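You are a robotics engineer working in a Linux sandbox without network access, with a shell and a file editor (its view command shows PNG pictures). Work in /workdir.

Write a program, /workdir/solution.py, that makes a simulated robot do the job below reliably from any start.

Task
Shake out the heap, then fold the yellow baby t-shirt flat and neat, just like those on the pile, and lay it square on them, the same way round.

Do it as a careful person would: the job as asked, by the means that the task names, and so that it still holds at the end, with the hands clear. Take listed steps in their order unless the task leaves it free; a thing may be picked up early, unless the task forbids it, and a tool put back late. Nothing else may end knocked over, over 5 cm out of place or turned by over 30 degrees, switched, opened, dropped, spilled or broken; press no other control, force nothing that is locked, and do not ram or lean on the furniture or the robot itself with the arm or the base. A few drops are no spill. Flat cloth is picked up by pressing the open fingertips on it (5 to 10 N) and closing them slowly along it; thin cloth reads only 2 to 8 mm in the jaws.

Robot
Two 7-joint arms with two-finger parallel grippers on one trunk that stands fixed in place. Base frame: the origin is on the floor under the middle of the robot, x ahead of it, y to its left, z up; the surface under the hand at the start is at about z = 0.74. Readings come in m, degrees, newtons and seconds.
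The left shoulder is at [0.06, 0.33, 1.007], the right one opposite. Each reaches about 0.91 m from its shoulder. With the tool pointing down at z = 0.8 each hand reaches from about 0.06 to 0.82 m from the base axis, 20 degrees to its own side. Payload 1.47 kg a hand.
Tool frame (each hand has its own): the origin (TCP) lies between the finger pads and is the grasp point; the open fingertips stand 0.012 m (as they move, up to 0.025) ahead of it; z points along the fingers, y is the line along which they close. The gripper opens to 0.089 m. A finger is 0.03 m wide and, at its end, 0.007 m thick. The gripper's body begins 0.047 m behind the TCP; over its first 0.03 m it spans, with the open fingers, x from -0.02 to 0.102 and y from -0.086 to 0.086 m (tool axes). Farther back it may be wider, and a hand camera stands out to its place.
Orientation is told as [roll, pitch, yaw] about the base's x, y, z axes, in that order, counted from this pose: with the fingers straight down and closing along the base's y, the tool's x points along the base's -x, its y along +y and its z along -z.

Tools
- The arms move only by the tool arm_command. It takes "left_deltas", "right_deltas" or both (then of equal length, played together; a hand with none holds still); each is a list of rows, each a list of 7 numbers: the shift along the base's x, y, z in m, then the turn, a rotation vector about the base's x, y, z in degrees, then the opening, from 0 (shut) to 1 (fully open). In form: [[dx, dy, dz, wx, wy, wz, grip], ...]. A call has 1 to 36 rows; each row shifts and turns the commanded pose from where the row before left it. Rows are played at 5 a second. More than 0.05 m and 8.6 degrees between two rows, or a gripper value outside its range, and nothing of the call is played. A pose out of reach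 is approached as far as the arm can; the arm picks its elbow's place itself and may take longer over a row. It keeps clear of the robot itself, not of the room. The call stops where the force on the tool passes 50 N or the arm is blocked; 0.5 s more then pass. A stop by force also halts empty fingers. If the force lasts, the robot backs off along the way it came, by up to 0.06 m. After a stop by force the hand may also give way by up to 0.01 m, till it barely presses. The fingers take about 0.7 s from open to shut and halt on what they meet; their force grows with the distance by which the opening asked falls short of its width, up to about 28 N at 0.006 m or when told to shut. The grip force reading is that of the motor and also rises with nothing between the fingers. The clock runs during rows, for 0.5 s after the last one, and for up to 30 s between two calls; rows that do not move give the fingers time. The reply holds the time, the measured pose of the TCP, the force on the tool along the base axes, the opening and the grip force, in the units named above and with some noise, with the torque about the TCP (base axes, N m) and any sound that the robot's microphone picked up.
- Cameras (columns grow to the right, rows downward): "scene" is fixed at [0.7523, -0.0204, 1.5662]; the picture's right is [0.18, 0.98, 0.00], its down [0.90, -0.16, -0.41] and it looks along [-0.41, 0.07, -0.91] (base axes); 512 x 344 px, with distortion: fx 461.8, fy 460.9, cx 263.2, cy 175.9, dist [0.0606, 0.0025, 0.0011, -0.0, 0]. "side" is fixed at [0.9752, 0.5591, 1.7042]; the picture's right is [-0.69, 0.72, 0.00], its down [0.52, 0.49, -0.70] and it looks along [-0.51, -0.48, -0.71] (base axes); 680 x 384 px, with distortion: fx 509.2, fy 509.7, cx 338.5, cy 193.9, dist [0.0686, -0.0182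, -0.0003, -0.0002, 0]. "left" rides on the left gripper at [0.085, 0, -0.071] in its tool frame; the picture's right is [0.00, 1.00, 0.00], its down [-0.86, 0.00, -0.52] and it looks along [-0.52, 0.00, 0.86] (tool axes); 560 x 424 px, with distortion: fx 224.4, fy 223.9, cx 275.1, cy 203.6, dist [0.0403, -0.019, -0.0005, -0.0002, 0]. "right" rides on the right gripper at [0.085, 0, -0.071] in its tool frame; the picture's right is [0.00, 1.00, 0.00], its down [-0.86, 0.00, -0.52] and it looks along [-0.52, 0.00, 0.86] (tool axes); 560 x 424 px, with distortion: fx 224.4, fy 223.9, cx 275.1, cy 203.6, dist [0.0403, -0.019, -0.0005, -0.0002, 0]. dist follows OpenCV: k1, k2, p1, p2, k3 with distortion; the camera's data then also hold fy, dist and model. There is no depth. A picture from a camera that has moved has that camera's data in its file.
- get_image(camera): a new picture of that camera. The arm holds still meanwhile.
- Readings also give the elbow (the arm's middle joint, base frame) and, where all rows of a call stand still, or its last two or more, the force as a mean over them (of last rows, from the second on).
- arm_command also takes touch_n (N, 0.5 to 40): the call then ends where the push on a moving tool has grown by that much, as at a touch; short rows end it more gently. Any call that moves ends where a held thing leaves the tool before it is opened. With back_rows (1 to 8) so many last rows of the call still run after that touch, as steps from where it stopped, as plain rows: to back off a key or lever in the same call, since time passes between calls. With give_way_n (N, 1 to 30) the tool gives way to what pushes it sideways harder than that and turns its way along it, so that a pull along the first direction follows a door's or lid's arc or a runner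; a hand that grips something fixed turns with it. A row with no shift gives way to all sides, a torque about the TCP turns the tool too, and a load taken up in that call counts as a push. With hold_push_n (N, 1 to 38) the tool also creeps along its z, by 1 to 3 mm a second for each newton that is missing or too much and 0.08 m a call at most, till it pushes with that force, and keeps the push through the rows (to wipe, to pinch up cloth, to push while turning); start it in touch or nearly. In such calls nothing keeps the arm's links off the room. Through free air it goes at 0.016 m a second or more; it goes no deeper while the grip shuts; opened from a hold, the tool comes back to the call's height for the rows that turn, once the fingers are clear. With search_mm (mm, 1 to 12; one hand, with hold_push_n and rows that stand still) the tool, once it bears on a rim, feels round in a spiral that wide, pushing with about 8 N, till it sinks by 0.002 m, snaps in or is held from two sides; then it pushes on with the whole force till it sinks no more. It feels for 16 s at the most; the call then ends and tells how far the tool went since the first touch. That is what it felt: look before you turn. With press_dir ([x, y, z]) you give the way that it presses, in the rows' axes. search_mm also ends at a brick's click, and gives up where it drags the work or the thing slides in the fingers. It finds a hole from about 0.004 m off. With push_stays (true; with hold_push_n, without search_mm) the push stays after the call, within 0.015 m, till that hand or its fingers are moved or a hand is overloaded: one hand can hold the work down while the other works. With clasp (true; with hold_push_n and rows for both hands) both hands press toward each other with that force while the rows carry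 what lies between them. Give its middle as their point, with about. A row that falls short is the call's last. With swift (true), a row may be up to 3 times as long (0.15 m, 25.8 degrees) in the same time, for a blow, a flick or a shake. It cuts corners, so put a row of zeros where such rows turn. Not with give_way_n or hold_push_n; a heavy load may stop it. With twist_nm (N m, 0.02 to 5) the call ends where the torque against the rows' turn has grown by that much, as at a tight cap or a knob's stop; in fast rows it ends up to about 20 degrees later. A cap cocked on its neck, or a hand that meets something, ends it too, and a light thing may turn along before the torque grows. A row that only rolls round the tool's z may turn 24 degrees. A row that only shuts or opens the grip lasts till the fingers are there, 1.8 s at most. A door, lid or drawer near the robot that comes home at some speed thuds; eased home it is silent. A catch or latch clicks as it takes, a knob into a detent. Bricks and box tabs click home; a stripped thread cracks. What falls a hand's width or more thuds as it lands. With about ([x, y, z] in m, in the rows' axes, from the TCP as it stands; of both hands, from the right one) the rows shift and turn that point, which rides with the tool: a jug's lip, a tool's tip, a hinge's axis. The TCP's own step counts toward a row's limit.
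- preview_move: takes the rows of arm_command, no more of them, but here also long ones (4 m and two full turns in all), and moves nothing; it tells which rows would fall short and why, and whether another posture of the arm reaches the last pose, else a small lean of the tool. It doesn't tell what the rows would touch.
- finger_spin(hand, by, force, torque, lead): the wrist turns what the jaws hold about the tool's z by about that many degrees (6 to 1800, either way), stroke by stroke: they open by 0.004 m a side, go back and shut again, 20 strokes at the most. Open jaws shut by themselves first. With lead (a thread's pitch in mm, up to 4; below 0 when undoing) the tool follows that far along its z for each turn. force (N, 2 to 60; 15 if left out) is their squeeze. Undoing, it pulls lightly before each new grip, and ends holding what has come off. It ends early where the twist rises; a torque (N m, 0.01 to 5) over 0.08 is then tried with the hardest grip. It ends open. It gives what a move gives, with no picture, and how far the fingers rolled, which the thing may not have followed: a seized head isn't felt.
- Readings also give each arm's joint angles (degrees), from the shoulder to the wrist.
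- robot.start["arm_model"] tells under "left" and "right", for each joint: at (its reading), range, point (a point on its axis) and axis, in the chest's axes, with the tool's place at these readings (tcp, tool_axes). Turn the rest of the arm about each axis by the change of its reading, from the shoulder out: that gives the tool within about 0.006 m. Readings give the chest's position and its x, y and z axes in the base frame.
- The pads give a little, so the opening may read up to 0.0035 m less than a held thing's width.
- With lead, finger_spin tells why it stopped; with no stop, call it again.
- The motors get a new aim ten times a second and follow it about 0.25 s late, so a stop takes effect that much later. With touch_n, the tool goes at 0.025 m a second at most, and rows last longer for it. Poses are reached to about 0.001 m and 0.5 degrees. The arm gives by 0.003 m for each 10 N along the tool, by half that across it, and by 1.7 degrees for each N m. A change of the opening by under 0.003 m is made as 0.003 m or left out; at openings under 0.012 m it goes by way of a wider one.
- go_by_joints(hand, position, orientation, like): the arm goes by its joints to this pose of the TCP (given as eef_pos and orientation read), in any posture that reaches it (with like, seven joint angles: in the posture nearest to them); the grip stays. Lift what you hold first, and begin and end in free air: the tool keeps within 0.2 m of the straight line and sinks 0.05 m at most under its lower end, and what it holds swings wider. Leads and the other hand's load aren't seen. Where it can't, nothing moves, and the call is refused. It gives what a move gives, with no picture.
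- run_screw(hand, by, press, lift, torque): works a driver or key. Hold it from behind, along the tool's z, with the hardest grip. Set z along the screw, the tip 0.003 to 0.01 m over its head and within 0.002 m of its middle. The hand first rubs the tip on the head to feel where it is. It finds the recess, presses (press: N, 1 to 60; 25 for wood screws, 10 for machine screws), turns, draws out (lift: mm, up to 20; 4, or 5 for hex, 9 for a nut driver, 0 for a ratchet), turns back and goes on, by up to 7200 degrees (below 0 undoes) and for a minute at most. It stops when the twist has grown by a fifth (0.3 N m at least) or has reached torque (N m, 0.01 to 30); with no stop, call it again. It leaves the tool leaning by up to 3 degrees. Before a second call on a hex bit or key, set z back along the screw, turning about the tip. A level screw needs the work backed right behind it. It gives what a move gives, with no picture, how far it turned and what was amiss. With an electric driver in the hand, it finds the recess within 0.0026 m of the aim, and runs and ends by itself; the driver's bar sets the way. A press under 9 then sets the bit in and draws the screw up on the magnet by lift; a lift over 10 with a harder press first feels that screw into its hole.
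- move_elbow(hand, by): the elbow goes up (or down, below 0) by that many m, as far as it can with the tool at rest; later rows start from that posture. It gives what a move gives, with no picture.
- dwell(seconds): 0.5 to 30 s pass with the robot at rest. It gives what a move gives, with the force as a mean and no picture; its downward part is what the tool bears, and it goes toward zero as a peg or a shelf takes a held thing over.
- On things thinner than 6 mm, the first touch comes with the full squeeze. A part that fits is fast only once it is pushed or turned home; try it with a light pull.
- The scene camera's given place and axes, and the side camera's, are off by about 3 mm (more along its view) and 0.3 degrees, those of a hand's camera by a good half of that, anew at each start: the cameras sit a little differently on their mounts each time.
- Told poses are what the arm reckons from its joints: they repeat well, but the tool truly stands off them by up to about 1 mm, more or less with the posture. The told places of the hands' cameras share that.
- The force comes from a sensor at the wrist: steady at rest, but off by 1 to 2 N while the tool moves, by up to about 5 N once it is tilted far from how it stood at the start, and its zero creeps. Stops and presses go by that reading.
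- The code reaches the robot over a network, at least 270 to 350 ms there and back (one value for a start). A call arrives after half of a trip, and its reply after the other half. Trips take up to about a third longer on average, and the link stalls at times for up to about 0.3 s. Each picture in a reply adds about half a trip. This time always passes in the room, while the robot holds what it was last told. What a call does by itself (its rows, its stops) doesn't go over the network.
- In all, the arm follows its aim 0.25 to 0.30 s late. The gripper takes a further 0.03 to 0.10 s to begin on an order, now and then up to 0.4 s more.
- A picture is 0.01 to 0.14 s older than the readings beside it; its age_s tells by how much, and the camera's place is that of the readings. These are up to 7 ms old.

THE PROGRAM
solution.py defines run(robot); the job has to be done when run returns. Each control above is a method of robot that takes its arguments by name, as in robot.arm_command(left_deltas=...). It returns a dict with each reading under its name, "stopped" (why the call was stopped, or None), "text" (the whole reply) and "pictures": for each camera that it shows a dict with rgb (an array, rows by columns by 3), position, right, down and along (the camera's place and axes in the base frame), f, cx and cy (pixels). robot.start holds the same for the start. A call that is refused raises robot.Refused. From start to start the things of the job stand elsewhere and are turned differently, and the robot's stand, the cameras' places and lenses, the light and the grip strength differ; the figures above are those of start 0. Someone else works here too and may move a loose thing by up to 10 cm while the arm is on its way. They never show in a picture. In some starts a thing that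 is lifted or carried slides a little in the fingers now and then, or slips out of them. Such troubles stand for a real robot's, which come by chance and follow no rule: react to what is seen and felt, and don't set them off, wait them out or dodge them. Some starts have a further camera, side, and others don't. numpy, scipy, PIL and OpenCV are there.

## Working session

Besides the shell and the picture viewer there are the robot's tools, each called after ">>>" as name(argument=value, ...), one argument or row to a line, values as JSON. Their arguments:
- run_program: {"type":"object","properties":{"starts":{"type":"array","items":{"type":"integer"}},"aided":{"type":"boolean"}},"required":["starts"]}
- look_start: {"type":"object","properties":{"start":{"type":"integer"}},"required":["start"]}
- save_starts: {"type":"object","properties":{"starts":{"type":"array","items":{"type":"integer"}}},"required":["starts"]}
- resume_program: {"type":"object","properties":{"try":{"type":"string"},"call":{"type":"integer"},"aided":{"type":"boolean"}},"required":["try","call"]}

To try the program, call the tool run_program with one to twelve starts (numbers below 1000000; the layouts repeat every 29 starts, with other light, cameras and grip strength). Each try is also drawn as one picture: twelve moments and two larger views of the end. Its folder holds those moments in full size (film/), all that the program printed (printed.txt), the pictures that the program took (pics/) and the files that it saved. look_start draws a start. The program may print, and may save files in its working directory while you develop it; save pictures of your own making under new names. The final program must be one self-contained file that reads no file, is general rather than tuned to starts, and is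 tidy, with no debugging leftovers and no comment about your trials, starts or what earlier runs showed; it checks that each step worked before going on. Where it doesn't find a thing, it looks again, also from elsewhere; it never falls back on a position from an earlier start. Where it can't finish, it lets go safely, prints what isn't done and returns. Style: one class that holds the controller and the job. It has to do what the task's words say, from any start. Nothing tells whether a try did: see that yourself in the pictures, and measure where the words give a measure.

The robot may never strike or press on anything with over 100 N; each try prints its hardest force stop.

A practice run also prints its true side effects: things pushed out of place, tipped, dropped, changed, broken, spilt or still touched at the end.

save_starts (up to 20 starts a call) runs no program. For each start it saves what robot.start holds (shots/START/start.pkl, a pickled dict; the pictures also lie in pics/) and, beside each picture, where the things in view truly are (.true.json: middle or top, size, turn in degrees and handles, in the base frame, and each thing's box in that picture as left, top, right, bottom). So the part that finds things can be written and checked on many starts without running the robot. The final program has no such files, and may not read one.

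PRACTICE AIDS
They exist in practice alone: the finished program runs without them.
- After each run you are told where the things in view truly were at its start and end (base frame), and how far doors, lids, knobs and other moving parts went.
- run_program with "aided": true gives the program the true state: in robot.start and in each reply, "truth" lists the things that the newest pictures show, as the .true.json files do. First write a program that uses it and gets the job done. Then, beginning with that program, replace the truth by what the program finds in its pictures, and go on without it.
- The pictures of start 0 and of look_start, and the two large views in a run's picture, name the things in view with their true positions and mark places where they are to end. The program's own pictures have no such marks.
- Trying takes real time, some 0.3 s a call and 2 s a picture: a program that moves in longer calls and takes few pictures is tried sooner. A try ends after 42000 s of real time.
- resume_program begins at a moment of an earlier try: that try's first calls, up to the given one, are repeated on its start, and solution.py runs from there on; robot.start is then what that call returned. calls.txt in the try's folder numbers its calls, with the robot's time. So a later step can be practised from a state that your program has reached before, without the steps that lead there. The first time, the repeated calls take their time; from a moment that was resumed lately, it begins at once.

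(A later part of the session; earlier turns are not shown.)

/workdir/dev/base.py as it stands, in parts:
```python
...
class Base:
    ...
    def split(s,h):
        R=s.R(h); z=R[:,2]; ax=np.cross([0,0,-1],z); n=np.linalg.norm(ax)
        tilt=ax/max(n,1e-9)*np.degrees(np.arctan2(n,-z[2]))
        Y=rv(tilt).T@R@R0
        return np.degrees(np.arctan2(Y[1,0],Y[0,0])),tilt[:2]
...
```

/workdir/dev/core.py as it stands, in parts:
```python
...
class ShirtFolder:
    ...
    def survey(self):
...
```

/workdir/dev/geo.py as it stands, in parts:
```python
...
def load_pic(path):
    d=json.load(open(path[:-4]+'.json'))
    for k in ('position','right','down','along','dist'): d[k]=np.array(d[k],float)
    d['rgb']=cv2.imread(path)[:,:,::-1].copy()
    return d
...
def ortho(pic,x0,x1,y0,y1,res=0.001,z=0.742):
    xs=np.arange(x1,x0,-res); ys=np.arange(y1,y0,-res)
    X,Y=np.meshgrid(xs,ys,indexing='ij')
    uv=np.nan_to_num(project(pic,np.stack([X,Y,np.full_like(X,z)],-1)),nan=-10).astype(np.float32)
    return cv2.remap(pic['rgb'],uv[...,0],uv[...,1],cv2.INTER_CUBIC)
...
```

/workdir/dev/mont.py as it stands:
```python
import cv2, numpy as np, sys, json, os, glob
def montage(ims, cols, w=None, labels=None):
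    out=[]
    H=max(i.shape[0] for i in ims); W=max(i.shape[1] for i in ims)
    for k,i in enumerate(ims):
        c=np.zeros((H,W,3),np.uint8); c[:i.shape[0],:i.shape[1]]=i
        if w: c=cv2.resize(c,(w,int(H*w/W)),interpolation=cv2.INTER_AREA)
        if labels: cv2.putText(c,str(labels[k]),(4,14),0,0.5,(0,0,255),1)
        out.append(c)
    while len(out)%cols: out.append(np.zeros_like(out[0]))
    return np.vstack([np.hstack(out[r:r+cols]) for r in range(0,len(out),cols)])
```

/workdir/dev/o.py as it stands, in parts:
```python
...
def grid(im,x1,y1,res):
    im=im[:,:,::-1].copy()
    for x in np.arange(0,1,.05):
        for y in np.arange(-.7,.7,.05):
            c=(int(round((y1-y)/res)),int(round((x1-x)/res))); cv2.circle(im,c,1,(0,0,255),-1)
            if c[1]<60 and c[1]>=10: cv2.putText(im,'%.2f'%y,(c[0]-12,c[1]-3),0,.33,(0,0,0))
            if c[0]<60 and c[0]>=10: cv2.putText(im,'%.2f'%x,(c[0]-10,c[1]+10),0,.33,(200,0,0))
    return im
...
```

```bash
cd /workdir; cat dev/hooks.py; cat dev/exp.py; cat dev/mk.sh; cat dev/show.py; cat dev/o.py
```

```text
# ======================= development hooks =======================
import time, pickle, traceback, os, json
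class Logged:
    def __init__(s, robot):
        s._r=robot; s.start=robot.start; s.Refused=robot.Refused; s.t0=time.time(); s.n=0; s.f=open('log.txt','a'); s.truth=robot.start.get('truth'); s.job=None
    def say(s,*a): print(*a,file=s.f,flush=True)
    def __getattr__(s,name):
        def call(**kw):
            r=getattr(s._r,name)(**kw); s.n+=1
            if r.get('truth'): s.truth=r['truth']
            who='/'.join(f.name for f in traceback.extract_stack()[-5:-1] if f.name not in('move','move_both','run','<module>','call'))
            if name=='get_image':
                y=[t for t in (r.get('truth') or []) if t['name'].startswith('yellow')]
                s.say('[%d] pic'%s.n,kw['camera'],*([{k:y[0].get(k) for k in('own_corners','neck','lies_open','top_z')}] if y else []))
            elif 'time' in r:
                s.say('[%d] %s w%.0f t%.1f'%(s.n,who,time.time()-s.t0,r['time']),
                  *['%s %s %s F%s g%.4f'%(h[0].upper(),np.round(r[h+'_eef_pos'],3).tolist(),np.round(r[h+'_orientation']).astype(int).tolist(),r[h+'_wrist_force'],r[h+'_finger_gap']) for h in SIDE])
                for l in r['text'].split('\n'):
                    if not any(l.startswith(k) for k in('time','left_','right_','chest','left joints','right joints')) and 'as much as was asked' not in l: s.say('    !',l)
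            return r
        return call
class Dev(ShirtFolder):
    def __init__(s,robot):
        robot=Logged(robot)
        if 'time' not in robot.start: robot.start=robot.dwell(seconds=0.5)
        super().__init__(robot); s.say=robot.say; s.last=None
    def look(s,*a,**k):
        s.last=super().look(*a,**k); return s.last
    def snap(s,cam='side'):
        if cam in s.robot._r.start.get('pictures',{}) or True:
            try: return s.robot.get_image(camera=cam)['pictures'][cam]
            except Exception as e: s.say('no picture',e)
    def draw(s,tag,lines=(),points=(),mask=None,centre=None,half=0.27,z=CLOTH_Z,pic=None):
        res=0.001; c=s.spot if centre is None else centre; pic=pic or s.last
        n=int(2*half/res); g=np.stack(np.mgrid[:n,:n],-1)*-res+c+half
        u,v=s.pixels(pic,np.dstack([g,np.full((n,n),z)]))
        im=cv2.remap(np.ascontiguousarray(pic['rgb'][:,:,::-1]),u.astype(np.float32),v.astype(np.float32),cv2.INTER_CUBIC)
        px=lambda p:np.round((c+half-np.asarray(p))/res)[...,::-1].astype(np.int32)
        if mask is not None:
            for q in px(GRID[mask&~ndimage.binary_erosion(mask)]): cv2.circle(im,tuple(map(int,q)),0,(0,200,0))
        for l in lines: cv2.polylines(im,[px(l)],False,(255,0,0),1)
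        for nrm,off in s.edges: cv2.polylines(im,[px([nrm*off+s.left_of(nrm)*k for k in(-2,2)])],False,(255,255,0),1)
        if s.board is not None: cv2.polylines(im,[px(s.board)],True,(255,255,0),1)
        for q in points: cv2.circle(im,tuple(map(int,px(q))),4,(0,0,255),1)
        cv2.putText(im,tag,(4,n-8),0,0.5,(0,0,0),1)
        cv2.imwrite('v%03d_%s.jpg'%(s.robot.n,tag.split()[0]),im)
    def outline(s,frame):
        h=np.array([HEM,ARMPIT,CUFF_LOW,CUFF_TOP,SEAM_TOP,COLLAR,NAPE]); return s.on_shirt(frame,np.vstack([h,h[::-1]*[1,-1],h[:1]]))
    def read_shirt(s,shirt,view):
        r=super().read_shirt(shirt,view)
        t='read h%.1f n%.1f s%.1f %.1f up%d'%(r['hem']*1e3,r['neck']*1e3,r['sleeves'][1]*1e3,r['sleeves'][-1]*1e3,r['face_up'])
        s.say('   ',t,r['frame'].round(3)); s.draw(t,[s.outline(r['frame'])],mask=shirt); return r
    def pinch(s,grasps,*a,**k):
        s.say('    pinch',{h:[np.round(x,3).tolist() for x in g] for h,g in grasps.items()})
        s.draw('pinch',[[g[0]+s.left_of(g[1])*g[2]*k/2 for k in(-1,1)] for g in grasps.values()],[g[0] for g in grasps.values()])
        return super().pinch(grasps,*a,**k)
    def survey(s):
        super().survey()
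        t=[t for t in (s.robot._r.start.get('truth') or []) if t['name'].startswith('folded')]
        s.say('    survey pile',s.pile.round(3),s.pile_size.round(3),'true',[(x['centre'],x['yaw']+90) for x in t if x['centre'][2]>.77],'spot',s.spot.round(3),'edges',[(round(s.angle(n)),round(o,3)) for n,o in s.edges])
        s.save()
    def save(s):
        pickle.dump({k:getattr(s,k) for k in('edges','board','spot','ahead','pile','pile_size')},open('survey.pkl','wb'))
def run(robot):
    j=Dev(robot)
    try:
        j.survey()
        seen=j.lay_flat()
        j.spread_by(seen['frame'],(0.268,0.11),0.28,False)
        j.read_shirt(*j.find_shirt())
    except Exception as e:
        j.say(traceback.format_exc()); print('ERR',e)
cd /workdir; cat dev/core.py dev/hooks.py dev/${1:-exp}.py > solution.py; python3 -m py_compile solution.py && date
import sys; sys.path.insert(0,'/workdir/dev')
from mont import *
# show.py run cols width pattern...
run=sys.argv[1]; cols=int(sys.argv[2]); w=int(sys.argv[3])
fs=[]
for r in run.split(','):
  for d in sorted(glob.glob(f'/workdir/runs/{r}')):
    for pat in sys.argv[4:] or ['pics/*']:
        fs+=[f for f in sorted(glob.glob(f'{d}/{pat}')) if f[-4:] in('.png','.jpg') and '/000_' not in f]
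cv2.imwrite('/workdir/viz/a.jpg',montage([cv2.imread(f) for f in fs],cols,w or None,[f.split('/')[3].split('start')[-1]+' '+os.path.basename(f)[:-4] for f in fs]),[1,88])
print(len(fs))
import sys; sys.path.insert(0,'/workdir/dev')
from mont import *; from geo import *
def grid(im,x1,y1,res):
    im=im[:,:,::-1].copy()
    for x in np.arange(0,1,.05):
        for y in np.arange(-.7,.7,.05):
            c=(int(round((y1-y)/res)),int(round((x1-x)/res))); cv2.circle(im,c,1,(0,0,255),-1)
            if c[1]<60 and c[1]>=10: cv2.putText(im,'%.2f'%y,(c[0]-12,c[1]-3),0,.33,(0,0,0))
            if c[0]<60 and c[0]>=10: cv2.putText(im,'%.2f'%x,(c[0]-10,c[1]+10),0,.33,(200,0,0))
    return im
if __name__=='__main__':
    x0,x1,y0,y1,res,z=map(float,sys.argv[1].split(',')); cols=int(sys.argv[2])
    fs=[f for a in sys.argv[3:] for f in sorted(glob.glob('/workdir/runs/'+a))]
    cv2.imwrite('/workdir/viz/a.jpg',montage([grid(ortho(load_pic(f),x0,x1,y0,y1,res,z),x1,y1,res) for f in fs],cols,None,[f.split('/')[3]+' '+os.path.basename(f)[:-4] for f in fs]),[1,90])
```

```bash
cd /workdir; python3 dev/show.py '008_start1,008_start2,008_start10,008_start11' 4 450 'v*_read.jpg'; ls runs/008_start1 runs/008_start11
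```

```text
19
runs/008_start1:
calls.txt
film
film.png
log.txt
pics
printed.txt
solution.py
survey.pkl
v010_pinch.jpg
v010_read.jpg
v018_pinch.jpg
v027_pinch.jpg
v037_pinch.jpg
v037_read.jpg
v047_pinch.jpg
v047_read.jpg
v057_pinch.jpg
v057_read.jpg
v067_read.jpg

runs/008_start11:
calls.txt
film
film.png
log.txt
pics
printed.txt
solution.py
survey.pkl
v008_pinch.jpg
v008_read.jpg
v016_pinch.jpg
v025_pinch.jpg
v035_pinch.jpg
v035_read.jpg
v047_pinch.jpg
v047_read.jpg
v057_read.jpg
```

View /workdir/viz/a.jpg

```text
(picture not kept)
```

View /workdir/start0/pics/000_scene.png

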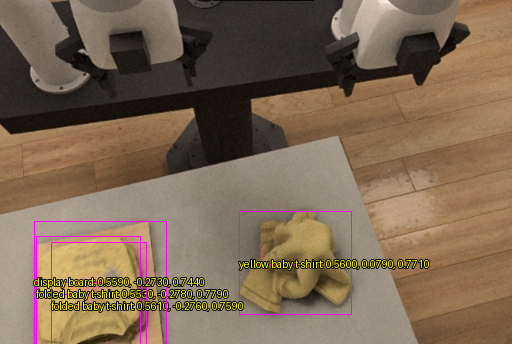

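```bash
cd /workdir; for s in 1 2 10 11; do echo == $s; grep -o "lies_open': [^,]*, 'top_z': [0-9.]*" runs/008_start$s/log.txt | tr '\n' ';'; echo; done; for s in 3 12 19 0 5; do echo == $s; grep -v '^  File\|^    self\|^    return' runs/008_start$s/log.txt | tail -9 | cut -c1-260; done
```

```text
== 1
lies_open': 0.28, 'top_z': 0.808;lies_open': 0.28, 'top_z': 0.808;lies_open': 0.28, 'top_z': 0.808;lies_open': 0.28, 'top_z': 0.808;lies_open': 0.28, 'top_z': 0.808;lies_open': 0.31, 'top_z': 0.896;lies_open': 0.37, 'top_z': 0.891;lies_open': 0.61, 'top_z': 0.774;lies_open': 0.67, 'top_z': 0.769;lies_open': 0.87, 'top_z': 0.772;lies_open': 0.86, 'top_z': 0.77;
== 2
lies_open': 0.28, 'top_z': 0.809;lies_open': 0.28, 'top_z': 0.809;lies_open': 0.28, 'top_z': 0.809;lies_open': 0.28, 'top_z': 0.809;lies_open': 0.33, 'top_z': 0.896;lies_open': 0.32, 'top_z': 0.889;lies_open': 0.55, 'top_z': 0.779;lies_open': 0.62, 'top_z': 0.775;lies_open': 0.87, 'top_z': 0.77;lies_open': 0.87, 'top_z': 0.769;
== 10
lies_open': 0.28, 'top_z': 0.809;lies_open': 0.28, 'top_z': 0.809;lies_open': 0.28, 'top_z': 0.809;lies_open': 0.28, 'top_z': 0.809;lies_open': 0.36, 'top_z': 0.893;lies_open': 0.36, 'top_z': 0.894;lies_open': 0.57, 'top_z': 0.775;lies_open': 0.65, 'top_z': 0.77;lies_open': 0.89, 'top_z': 0.771;lies_open': 0.89, 'top_z': 0.771;lies_open': 0.86, 'top_z': 0.781;
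== 11
lies_open': 0.25, 'top_z': 0.851;lies_open': 0.25, 'top_z': 0.851;lies_open': 0.25, 'top_z': 0.851;lies_open': 0.25, 'top_z': 0.851;lies_open': 0.43, 'top_z': 0.883;lies_open': 0.32, 'top_z': 0.886;lies_open': 0.68, 'top_z': 0.769;lies_open': 0.88, 'top_z': 0.773;lies_open': 0.88, 'top_z': 0.773;lies_open': 0.85, 'top_z': 0.774;
== 3
    ~~~~~~~~~^^^^^^^^^^^^^^^^^^^^^^^^^^^^^^^^^^^^^^^^^^^^^^^^^^^^^^^^^^^^^^^^^^^^^^^^^^^^^^
                      dict(at=top, tilt="reach", yaw=self.yaw_for(hand, top, side))],
                      ^^^^^^^^^^^^^^^^^^^^^^^^^^^^^^^^^^^^^^^^^^^^^^^^^^^^^^^^^^^^^^^
               OTHER[hand]: self.parking(OTHER[hand])[-1:]}, step=0.07)
               ^^^^^^^^^^^^^^^^^^^^^^^^^^^^^^^^^^^^^^^^^^^^^^^^^^^^^^^^
    ~~~~~~~~~~~~~~~^^
    raise RuntimeError(f"the {hand} hand holds no cloth")
RuntimeError: the left hand holds no cloth

== 12
    seen=j.lay_flat()
    ~~~~~~~~~~~~~~^^^^^^^^^^^^^^^^^^^^^^^^^^^^^^^^^^^^^^^^^^^
    ~~~~~~~~~~~~~~~^^^^^^^^^^^^^^^^^^^^^^^^^^^^^^^^^^^^^^^^^^^^^^^^^^^^^^^^^^^^^^^^^^^^^^^^^^^^^^^^^^^^^^^^^^^^^^^^^
    ~~~~~~~~~~^^^^^^^^^^^^^^^^^^^^^^^^^^^^^^^^^^
           ~~~~~~~~~~~~~^^^^^^^^^^^^^^^
    ~~~~~~~~~~~~~~~^^
    raise RuntimeError(f"the {hand} hand holds no cloth")
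RuntimeError: the left hand holds no cloth

== 19
    seen=j.lay_flat()
    ends, stage = self.shake_out(shirt, 70 * attempt), 1
                  ~~~~~~~~~~~~~~^^^^^^^^^^^^^^^^^^^^^
    ~~~~~~~~~~^^^^^^^^^^^^^^^^^^^^^^^^^^^^^^^^^^
           ~~~~~~~~~~~~~^^^^^^^^^^^^^^^
    ~~~~~~~~~~~~~~~^^
    raise RuntimeError(f"the {hand} hand holds no cloth")
RuntimeError: the left hand holds no cloth

== 0
[25] pic right {'own_corners': [[0.57, -0.137, 0.742], [0.53, 0.013, 0.812], [0.556, -0.056, 0.741], [0.51, -0.294, 0.801]], 'neck': [0.533, -0.185, 0.751], 'lies_open': 0.32, 'top_z': 0.886}
Traceback (most recent call last):
RuntimeError: the trailing cloth was not found

== 5
[113] pic right {'own_corners': [[0.541, -0.006, 0.742], [0.563, 0.013, 0.742], [0.521, 0.206, 0.859], [0.541, 0.176, 0.827]], 'neck': [0.534, 0.144, 0.831], 'lies_open': 0.23, 'top_z': 0.899}
Traceback (most recent call last):
RuntimeError: the trailing cloth was not found
```

```bash
cd /workdir; python3 dev/show.py '008_start5,008_start13,008_start22' 6 320 'v*_read.jpg'
```

```text
19
```

View /workdir/viz/a.jpg

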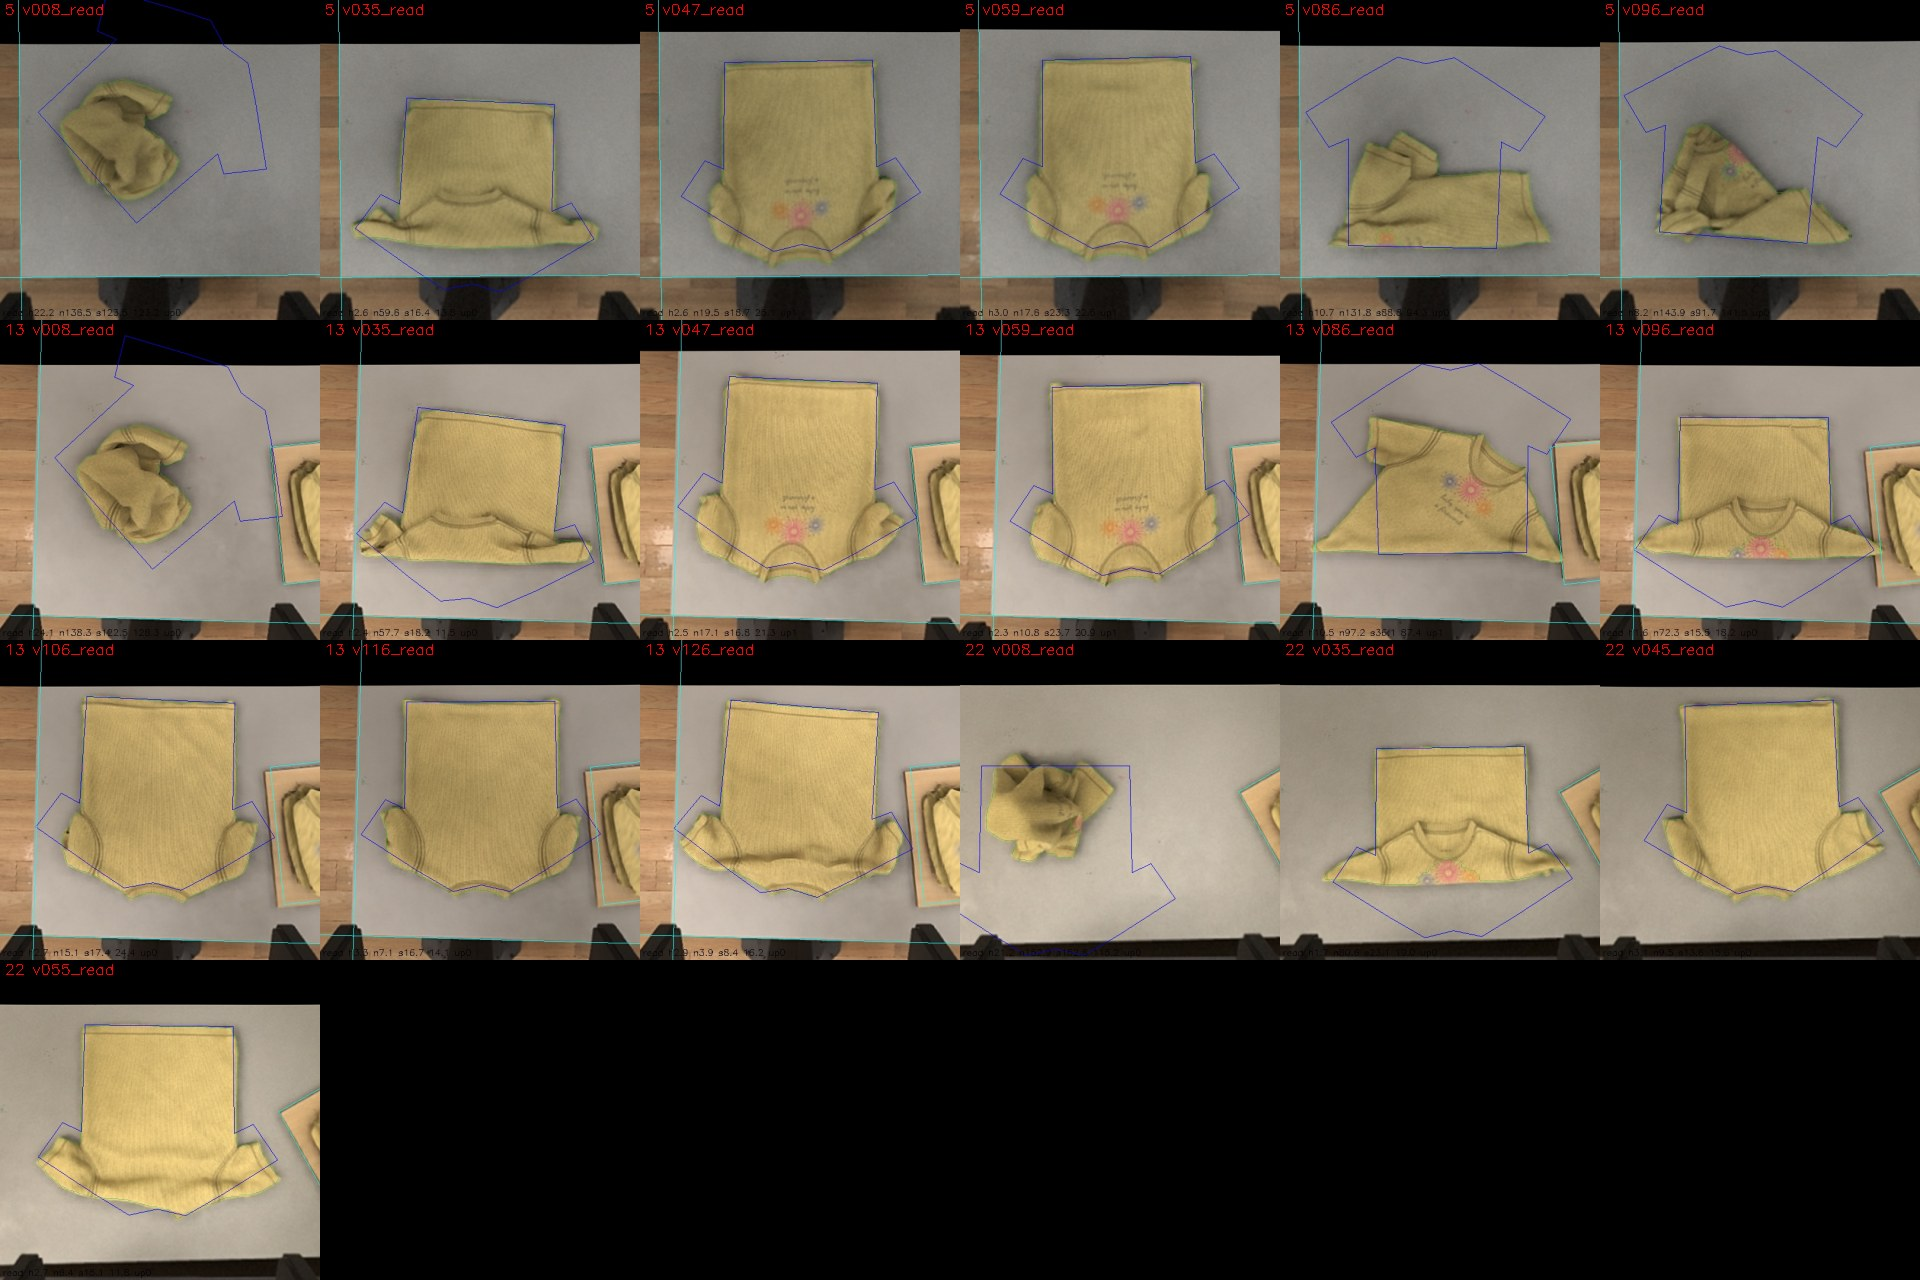

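```bash
cd /workdir; sed -n '40,60p' runs/008_start10/calls.txt | cut -c1-150; grep -n '^\[4[5-9]\]\|^\[5[0-7]\]\|survey\|read' runs/008_start10/log.txt | cut -c1-250; for s in 3 12 19; do echo == $s;  grep -B7 Traceback runs/008_start$s/log.txt | cut -c1-250; done
```

```text
40 104.3 s arm_command
41 107.6 s arm_command
42 112.7 s arm_command
43 115.3 s arm_command
44 117.3 s arm_command
45 117.7 s get_image
46 120.9 s arm_command
47 123.2 s arm_command
48 134.1 s arm_command
49 137.6 s arm_command
50 139.6 s arm_command
51 142.2 s arm_command
52 147.5 s arm_command
53 150.6 s arm_command
54 153.5 s arm_command
55 153.8 s get_image
56 155.4 s arm_command
57 155.7 s get_image
58 158.8 s arm_command
59 160.4 s arm_command
60 168.9 s arm_command
1:[1] survey/look/look w2 t3.4 L [0.4, 0.34, 1.021] [0, 0, -135] F[0.0, -0.3, -0.3] g0.0888 R [0.434, -0.15, 1.13] [0, 14, 180] F[0.5, -0.2, 0.1] g0.0888
5:[5] survey/look/look w7 t9.9 L [0.356, 0.044, 1.13] [0, 14, 180] F[-0.2, 0.1, -0.3] g0.0888 R [0.401, -0.34, 1.02] [0, 0, 135] F[0.0, -0.2, -0.2] g0.0888
7:    survey pile [  0.609  -0.358 -18.02 ] [0.165 0.155] true [([0.609, -0.361, 0.779], -17.0)] spot [ 0.546 -0.01 ] edges [(95, np.float64(0.178)), (-175, np.float64(-0.348))]
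10:    read h26.1 n140.8 s122.3 130.9 up0 [6.27000e-01 8.00000e-03 1.33944e+02]
34:[29] spread_by_ends/spread w671 t74.7 L [0.492, 0.134, 1.135] [0, 0, -85] F[-0.1, -0.2, -0.5] g0.0040 R [0.52, -0.161, 1.138] [0, 0, 95] F[-0.3, -0.3, -0.2] g0.0048
35:[30] shake_out/spread_by_ends/spread w704 t77.6 L [0.489, 0.176, 1.135] [0, 0, -85] F[0.0, -1.3, -0.3] g0.0040 R [0.523, -0.202, 1.138] [0, 0, 95] F[-0.5, 1.2, -0.2] g0.0048
36:[31] spread_by_ends/spread/shake w745 t80.9 L [0.488, 0.175, 1.135] [0, 0, -85] F[0.0, -1.4, -0.3] g0.0040 R [0.522, -0.201, 1.14] [0, 0, 95] F[0.0, 0.9, -0.3] g0.0048
37:[32] spread_by_ends/spread w812 t85.2 L [0.42, 0.165, 0.773] [0, 0, -85] F[-0.4, -0.4, -0.4] g0.0040 R [0.453, -0.205, 0.774] [0, 0, 95] F[0.3, 0.6, 0.8] g0.0048
38:[33] spread_by_ends/spread/release w831 t87.6 L [0.419, 0.18, 0.863] [0, 0, -85] F[0.0, 0.0, -0.1] g0.0400 R [0.454, -0.22, 0.863] [0, 0, 95] F[0.1, -0.2, 0.2] g0.0400
41:    read h8.3 n105.2 s99.4 44.6 up1 [ 0.423 -0.019  5.946]
46:[39] spread_by_ends/spread w954 t102.2 L [0.493, 0.142, 1.138] [0, 0, -84] F[0.1, -0.4, -0.4] g0.0044 R [0.518, -0.168, 1.133] [0, 0, 95] F[-0.2, -0.2, -0.3] g0.0040
47:[40] take_sleeves/spread_by_ends/spread w987 t104.3 L [0.491, 0.163, 1.138] [0, 0, -85] F[0.2, -1.4, -0.2] g0.0044 R [0.52, -0.19, 1.133] [0, 0, 95] F[-0.4, 1.5, -0.2] g0.0040
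48:[41] spread_by_ends/spread/shake w1034 t107.6 L [0.491, 0.163, 1.138] [0, 0, -85] F[0.1, -1.6, -0.3] g0.0044 R [0.52, -0.19, 1.134] [0, 0, 95] F[-0.1, 1.6, -0.4] g0.0040
49:[42] spread_by_ends/spread w1111 t112.7 L [0.422, 0.152, 0.773] [0, 0, -85] F[0.4, -1.0, -0.1] g0.0044 R [0.451, -0.192, 0.773] [0, 0, 95] F[0.2, 0.9, 0.9] g0.0040
50:[43] spread_by_ends/spread/release w1134 t115.3 L [0.42, 0.168, 0.863] [0, 0, -85] F[0.0, -0.5, -0.5] g0.0396 R [0.452, -0.208, 0.862] [0, 0, 95] F[0.1, -0.2, -0.5] g0.0400
52:[45] pic right {'own_corners': [[0.627, 0.119, 0.751], [0.656, -0.132, 0.75], [0.449, -0.206, 0.749], [0.416, 0.16, 0.751]], 'neck': [0.487, -0.02, 0.748], 'lies_open': 0.65, 'top_z': 0.77}
53:    read h1.6 n79.6 s21.3 15.1 up0 [ 6.48000e-01 -4.00000e-03  1.86184e+02]
55:[46] pinch_pair/pinch/pinch w1138 t120.9 L [0.619, 0.105, 0.862] [0, 0, -84] F[-0.2, -0.2, -0.1] g0.0496 R [0.642, -0.116, 0.861] [0, 0, 96] F[0.1, -0.1, -0.1] g0.0496
56:[47] pinch_pair/pinch/pinch w1148 t123.2 L [0.617, 0.103, 0.77] [0, 0, -84] F[-0.1, -0.2, -0.1] g0.0496 R [0.642, -0.114, 0.772] [0, 0, 96] F[-0.1, 0.0, -0.2] g0.0496
57:[48] pinch_pair/pinch/pinch w1266 t134.1 L [0.619, 0.1, 0.766] [0, 0, -84] F[-0.8, -0.5, 6.8] g0.0072 R [0.643, -0.113, 0.767] [0, 0, 96] F[-1.2, 0.6, 7.0] g0.0064
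58:[49] spread_by/spread w1299 t137.6 L [0.496, 0.086, 1.194] [0, 0, -85] F[0.0, -0.2, -0.5] g0.0036 R [0.514, -0.111, 1.194] [0, 0, 95] F[-0.4, 0.3, -0.3] g0.0040
59:[50] lay_flat/spread_by/spread w1316 t139.6 L [0.494, 0.103, 1.194] [0, 0, -85] F[0.1, -1.5, 0.0] g0.0036 R [0.516, -0.13, 1.194] [0, 0, 95] F[-0.1, 1.5, -0.1] g0.0040
60:[51] spread_by/spread/shake w1340 t142.2 L [0.495, 0.103, 1.194] [0, 0, -85] F[0.0, -1.5, -0.3] g0.0036 R [0.515, -0.13, 1.194] [0, 0, 95] F[0.1, 1.5, -0.4] g0.0040
61:[52] spread_by/spread w1389 t147.5 L [0.673, 0.115, 0.773] [0, 0, -85] F[-0.1, -0.5, 0.1] g0.0036 R [0.692, -0.111, 0.774] [0, 0, 95] F[-0.2, 1.0, -0.1] g0.0040
62:[53] spread_by/spread/release w1404 t150.6 L [0.672, 0.13, 0.862] [0, 0, -85] F[0.0, -0.5, 0.1] g0.0396 R [0.693, -0.126, 0.863] [0, 0, 95] F[0.2, 0.3, 0.2] g0.0400
63:[54] find_shirt/look/look w1406 t153.5 L [0.4, 0.33, 1.021] [0, 0, -135] F[0.0, -0.1, -0.2] g0.0396 R [0.48, -0.01, 1.08] [0, 14, -180] F[0.6, -0.6, -0.5] g0.0888
64:[55] pic right {'own_corners': [[0.689, 0.131, 0.745], [0.725, -0.125, 0.747], [0.514, -0.167, 0.742], [0.43, 0.128, 0.744]], 'neck': [0.386, -0.035, 0.742], 'lies_open': 0.89, 'top_z': 0.771}
65:[56] find_shirt/look/look w1407 t155.4 L [0.4, 0.33, 1.02] [0, 0, -135] F[-0.2, -0.2, -0.1] g0.0396 R [0.485, -0.019, 1.131] [0, 14, -180] F[0.8, -0.3, -0.4] g0.0888
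66:[57] pic right {'own_corners': [[0.689, 0.131, 0.745], [0.725, -0.125, 0.747], [0.514, -0.167, 0.742], [0.43, 0.128, 0.744]], 'neck': [0.386, -0.035, 0.742], 'lies_open': 0.89, 'top_z': 0.771}
67:    read h1.7 n8.6 s15.3 18.6 up0 [7.07000e-01 5.00000e-03 1.87444e+02]
72:[61] spread_by/spread w1560 t172.2 L [0.496, 0.086, 1.166] [0, 0, -85] F[-0.1, 0.0, -0.4] g0.0040 R [0.512, -0.114, 1.166] [0, 0, 95] F[-0.4, 0.5, -0.7] g0.0048
73:[62] spread_by/spread w1580 t173.9 L [0.495, 0.098, 1.165] [0, 0, -85] F[-0.1, -1.0, -0.3] g0.0040 R [0.513, -0.125, 1.166] [0, 0, 95] F[-0.3, 0.7, 0.0] g0.0048
74:[63] spread_by/spread/shake w1612 t176.5 L [0.494, 0.098, 1.165] [0, 0, -85] F[-0.1, -0.8, -0.3] g0.0040 R [0.513, -0.125, 1.167] [0, 0, 95] F[-0.4, 1.0, -0.5] g0.0048
75:[64] spread_by/spread w1672 t181.0 L [0.434, 0.088, 0.773] [0, 0, -85] F[-0.1, -0.4, 0.1] g0.0040 R [0.453, -0.126, 0.773] [0, 0, 95] F[0.4, 0.3, 0.1] g0.0048
76:[65] spread_by/spread/release w1690 t183.4 L [0.434, 0.104, 0.864] [0, 0, -85] F[-0.7, -0.6, 0.0] g0.0400 R [0.454, -0.141, 0.863] [0, 0, 95] F[0.2, 0.2, 0.2] g0.0396
79:    read h1.6 n10.4 s10.6 9.0 up0 [6.9800e-01 4.0000e-03 1.8506e+02]
== 3
[20] take_far_end/pinch/pinch w255 t41.7 L [0.649, 0.038, 0.936] [-1, 9, -88] F[0.0, -0.1, 0.4] g0.0549 R [0.66, -0.221, 0.891] [0, 0, 94] F[-0.2, -0.1, -0.3] g0.0039
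    ! left hand out of reach, approached as far as the arm can: row 1 (row 1: joint 4 at its end (1 is at the shoulder); short by 0.034 m and 0.0 degrees)
[21] take_far_end/pinch/pinch w273 t43.1 L [0.651, 0.038, 0.93] [-1, 9, -88] F[0.1, -0.2, 0.6] g0.0549 R [0.66, -0.221, 0.891] [0, 0, 94] F[-0.1, -0.1, -0.4] g0.0039
    ! left hand out of reach, approached as far as the arm can: row 3 (row 3: joint 4 at its end (1 is at the shoulder); short by 0.0 m and 0.0 degrees)
[22] lay_flat/shake_out/release w293 t45.8 L [0.651, 0.038, 0.93] [-1, 9, -88] F[0.0, 0.0, 0.5] g0.0549 R [0.659, -0.221, 0.98] [0, 0, 94] F[-0.4, 0.0, -0.5] g0.0699
[23] lay_flat/shake_out/hang_and_trail w294 t47.5 L [0.65, 0.038, 0.929] [-1, 9, -88] F[0.0, -0.2, 0.3] g0.0000 R [0.607, -0.244, 0.989] [0, 0, 102] F[-0.2, -0.1, 0.1] g0.0699
    ! left hand out of reach, approached as far as the arm can: row 1 (row 1: joint 4 at its end (1 is at the shoulder); short by 0.012 m and 3.0 degrees)
Traceback (most recent call last):
== 12
    read h7.3 n115.7 s147.3 19.0 up0 [  0.587  -0.251 144.795]
    pinch {'left': [[0.636, -0.151], [0.577, 0.817], 0.05], 'right': [[0.509, -0.331], [-0.577, -0.817], 0.05]}
[38] pinch_pair/pinch/pinch w1003 t92.9 L [0.632, -0.098, 0.874] [0, -15, -126] F[0.1, 0.3, 0.0] g0.0484 R [0.509, -0.332, 0.859] [0, 0, 54] F[0.0, -0.2, 0.6] g0.0504
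    ! left hand out of reach, approached as far as the arm can: row 7 (row 7: the arm is stretched; short by 0.038 m and 2.0 degrees)
[39] pinch_pair/pinch/pinch w1004 t94.1 L [0.631, -0.102, 0.862] [0, -15, -126] F[0.1, 0.2, -0.3] g0.0484 R [0.509, -0.331, 0.83] [0, 0, 54] F[0.0, 0.1, 0.3] g0.0504
    ! left hand out of reach, approached as far as the arm can: row 1 (row 1: the arm is stretched; short by 0.025 m and 0.0 degrees)
[40] pinch_pair/pinch/pinch w1007 t97.5 L [0.628, -0.106, 0.841] [0, -15, -126] F[-0.2, 0.4, -0.1] g0.0000 R [0.509, -0.331, 0.812] [0, 0, 54] F[-0.1, 0.0, 0.4] g0.0000
Traceback (most recent call last):
== 19
[7] find_shirt/look/look w8 t10.6 L [0.401, 0.108, 1.02] [0, 0, -135] F[0.7, -0.1, 0.0] g0.0889 R [0.498, -0.232, 1.079] [0, 14, 180] F[-0.5, -0.1, -0.3] g0.0889
[8] pic right {'own_corners': [[0.543, 0.049, 0.742], [0.508, 0.106, 0.742], [0.533, 0.144, 0.741], [0.639, 0.026, 0.741]], 'neck': [0.556, 0.127, 0.77], 'lies_open': 0.28, 'top_z': 0.808}
    read h19.2 n136.6 s130.2 119.8 up0 [5.11000e-01 1.47000e-01 3.22925e+02]
    pinch {'left': [[0.58, 0.197], [0.12, 0.993], 0.055]}
[9] shake_out/pinch/pinch w11 t13.9 L [0.58, 0.196, 0.863] [0, 0, -97] F[0.1, -0.1, -0.2] g0.0550 R [0.401, -0.571, 1.021] [0, 0, 135] F[-0.1, 0.0, 0.2] g0.0889
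[10] shake_out/pinch/pinch w14 t15.5 L [0.579, 0.197, 0.77] [0, 0, -97] F[0.0, -0.2, -0.1] g0.0550 R [0.401, -0.571, 1.021] [0, 0, 135] F[0.1, 0.1, 0.1] g0.0889
[11] shake_out/pinch/pinch w69 t23.4 L [0.58, 0.197, 0.764] [0, 0, -97] F[-2.2, -0.5, 6.9] g0.0000 R [0.401, -0.571, 1.021] [0, 0, 135] F[-0.2, 0.0, -0.3] g0.0889
Traceback (most recent call last):
```

```bash
cd /workdir; cat > dev/t2.py <<'EOF'
import sys; sys.path.insert(0,'/workdir/dev')
from mont import *; from geo import *; from o import grid
import glob
fs=[f for f in sorted(glob.glob('/workdir/shots/*/pics/*side.png'))][:8]
cv2.imwrite('/workdir/viz/a.jpg',montage([grid(ortho(load_pic(f),0.1,1.1,-0.7,0.6,0.003,0.74),1.1,0.6,0.003) for f in fs],4,None,[f.split('/')[3] for f in fs]),[1,85])
EOF
python3 dev/t2.py; python3 - <<'EOF'
import pickle,glob,numpy as np
for f in sorted(glob.glob('/workdir/runs/008*/survey.pkl')):
    d=pickle.load(open(f,'rb')); print(f.split('/')[3],d['pile'].round(2),[(round(np.degrees(np.arctan2(n[1],n[0]))),round(float(o),3)) for n,o in d['edges']],d['spot'].round(2))
EOF
```

```text
008_start0 [ 0.55 -0.28  2.  ] [(94, 0.181), (-176, -0.34)] [ 0.55 -0.23]
008_start1 [ 0.42 -0.29 17.04] [(90, 0.248)] [0.61 0.01]
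008_start10 [  0.61  -0.36 -18.02] [(95, 0.178), (-175, -0.348)] [ 0.55 -0.01]
008_start11 [ 0.52 -0.13  4.33] [(96, 0.394), (-174, -0.34)] [0.52 0.21]
008_start12 [ 0.48 -0.48 -8.47] [(94, 0.041), (-176, -0.277)] [ 0.59 -0.14]
008_start13 [ 0.54 -0.33  5.71] [(88, 0.195), (178, -0.359)] [ 0.59 -0.03]
008_start19 [ 0.56 -0.24  6.55] [(95, 0.208), (-175, -0.341)] [ 0.56 -0.23]
008_start2 [  0.46  -0.31 -32.07] [(84, 0.295), (174, -0.325)] [ 0.62 -0.  ]
008_start22 [ 0.39 -0.26 29.56] [(91, 0.363)] [0.43 0.09]
008_start3 [ 0.46 -0.29 24.78] [(94, 0.202), (-176, -0.238)] [0.64 0.01]
008_start5 [ 0.51 -0.43  2.  ] [(90, 0.186), (-180, -0.326)] [ 0.52 -0.05]
008_start9 [ 0.55 -0.35 31.81] [(94, 0.186), (-176, -0.33)] [ 0.56 -0.  ]
```

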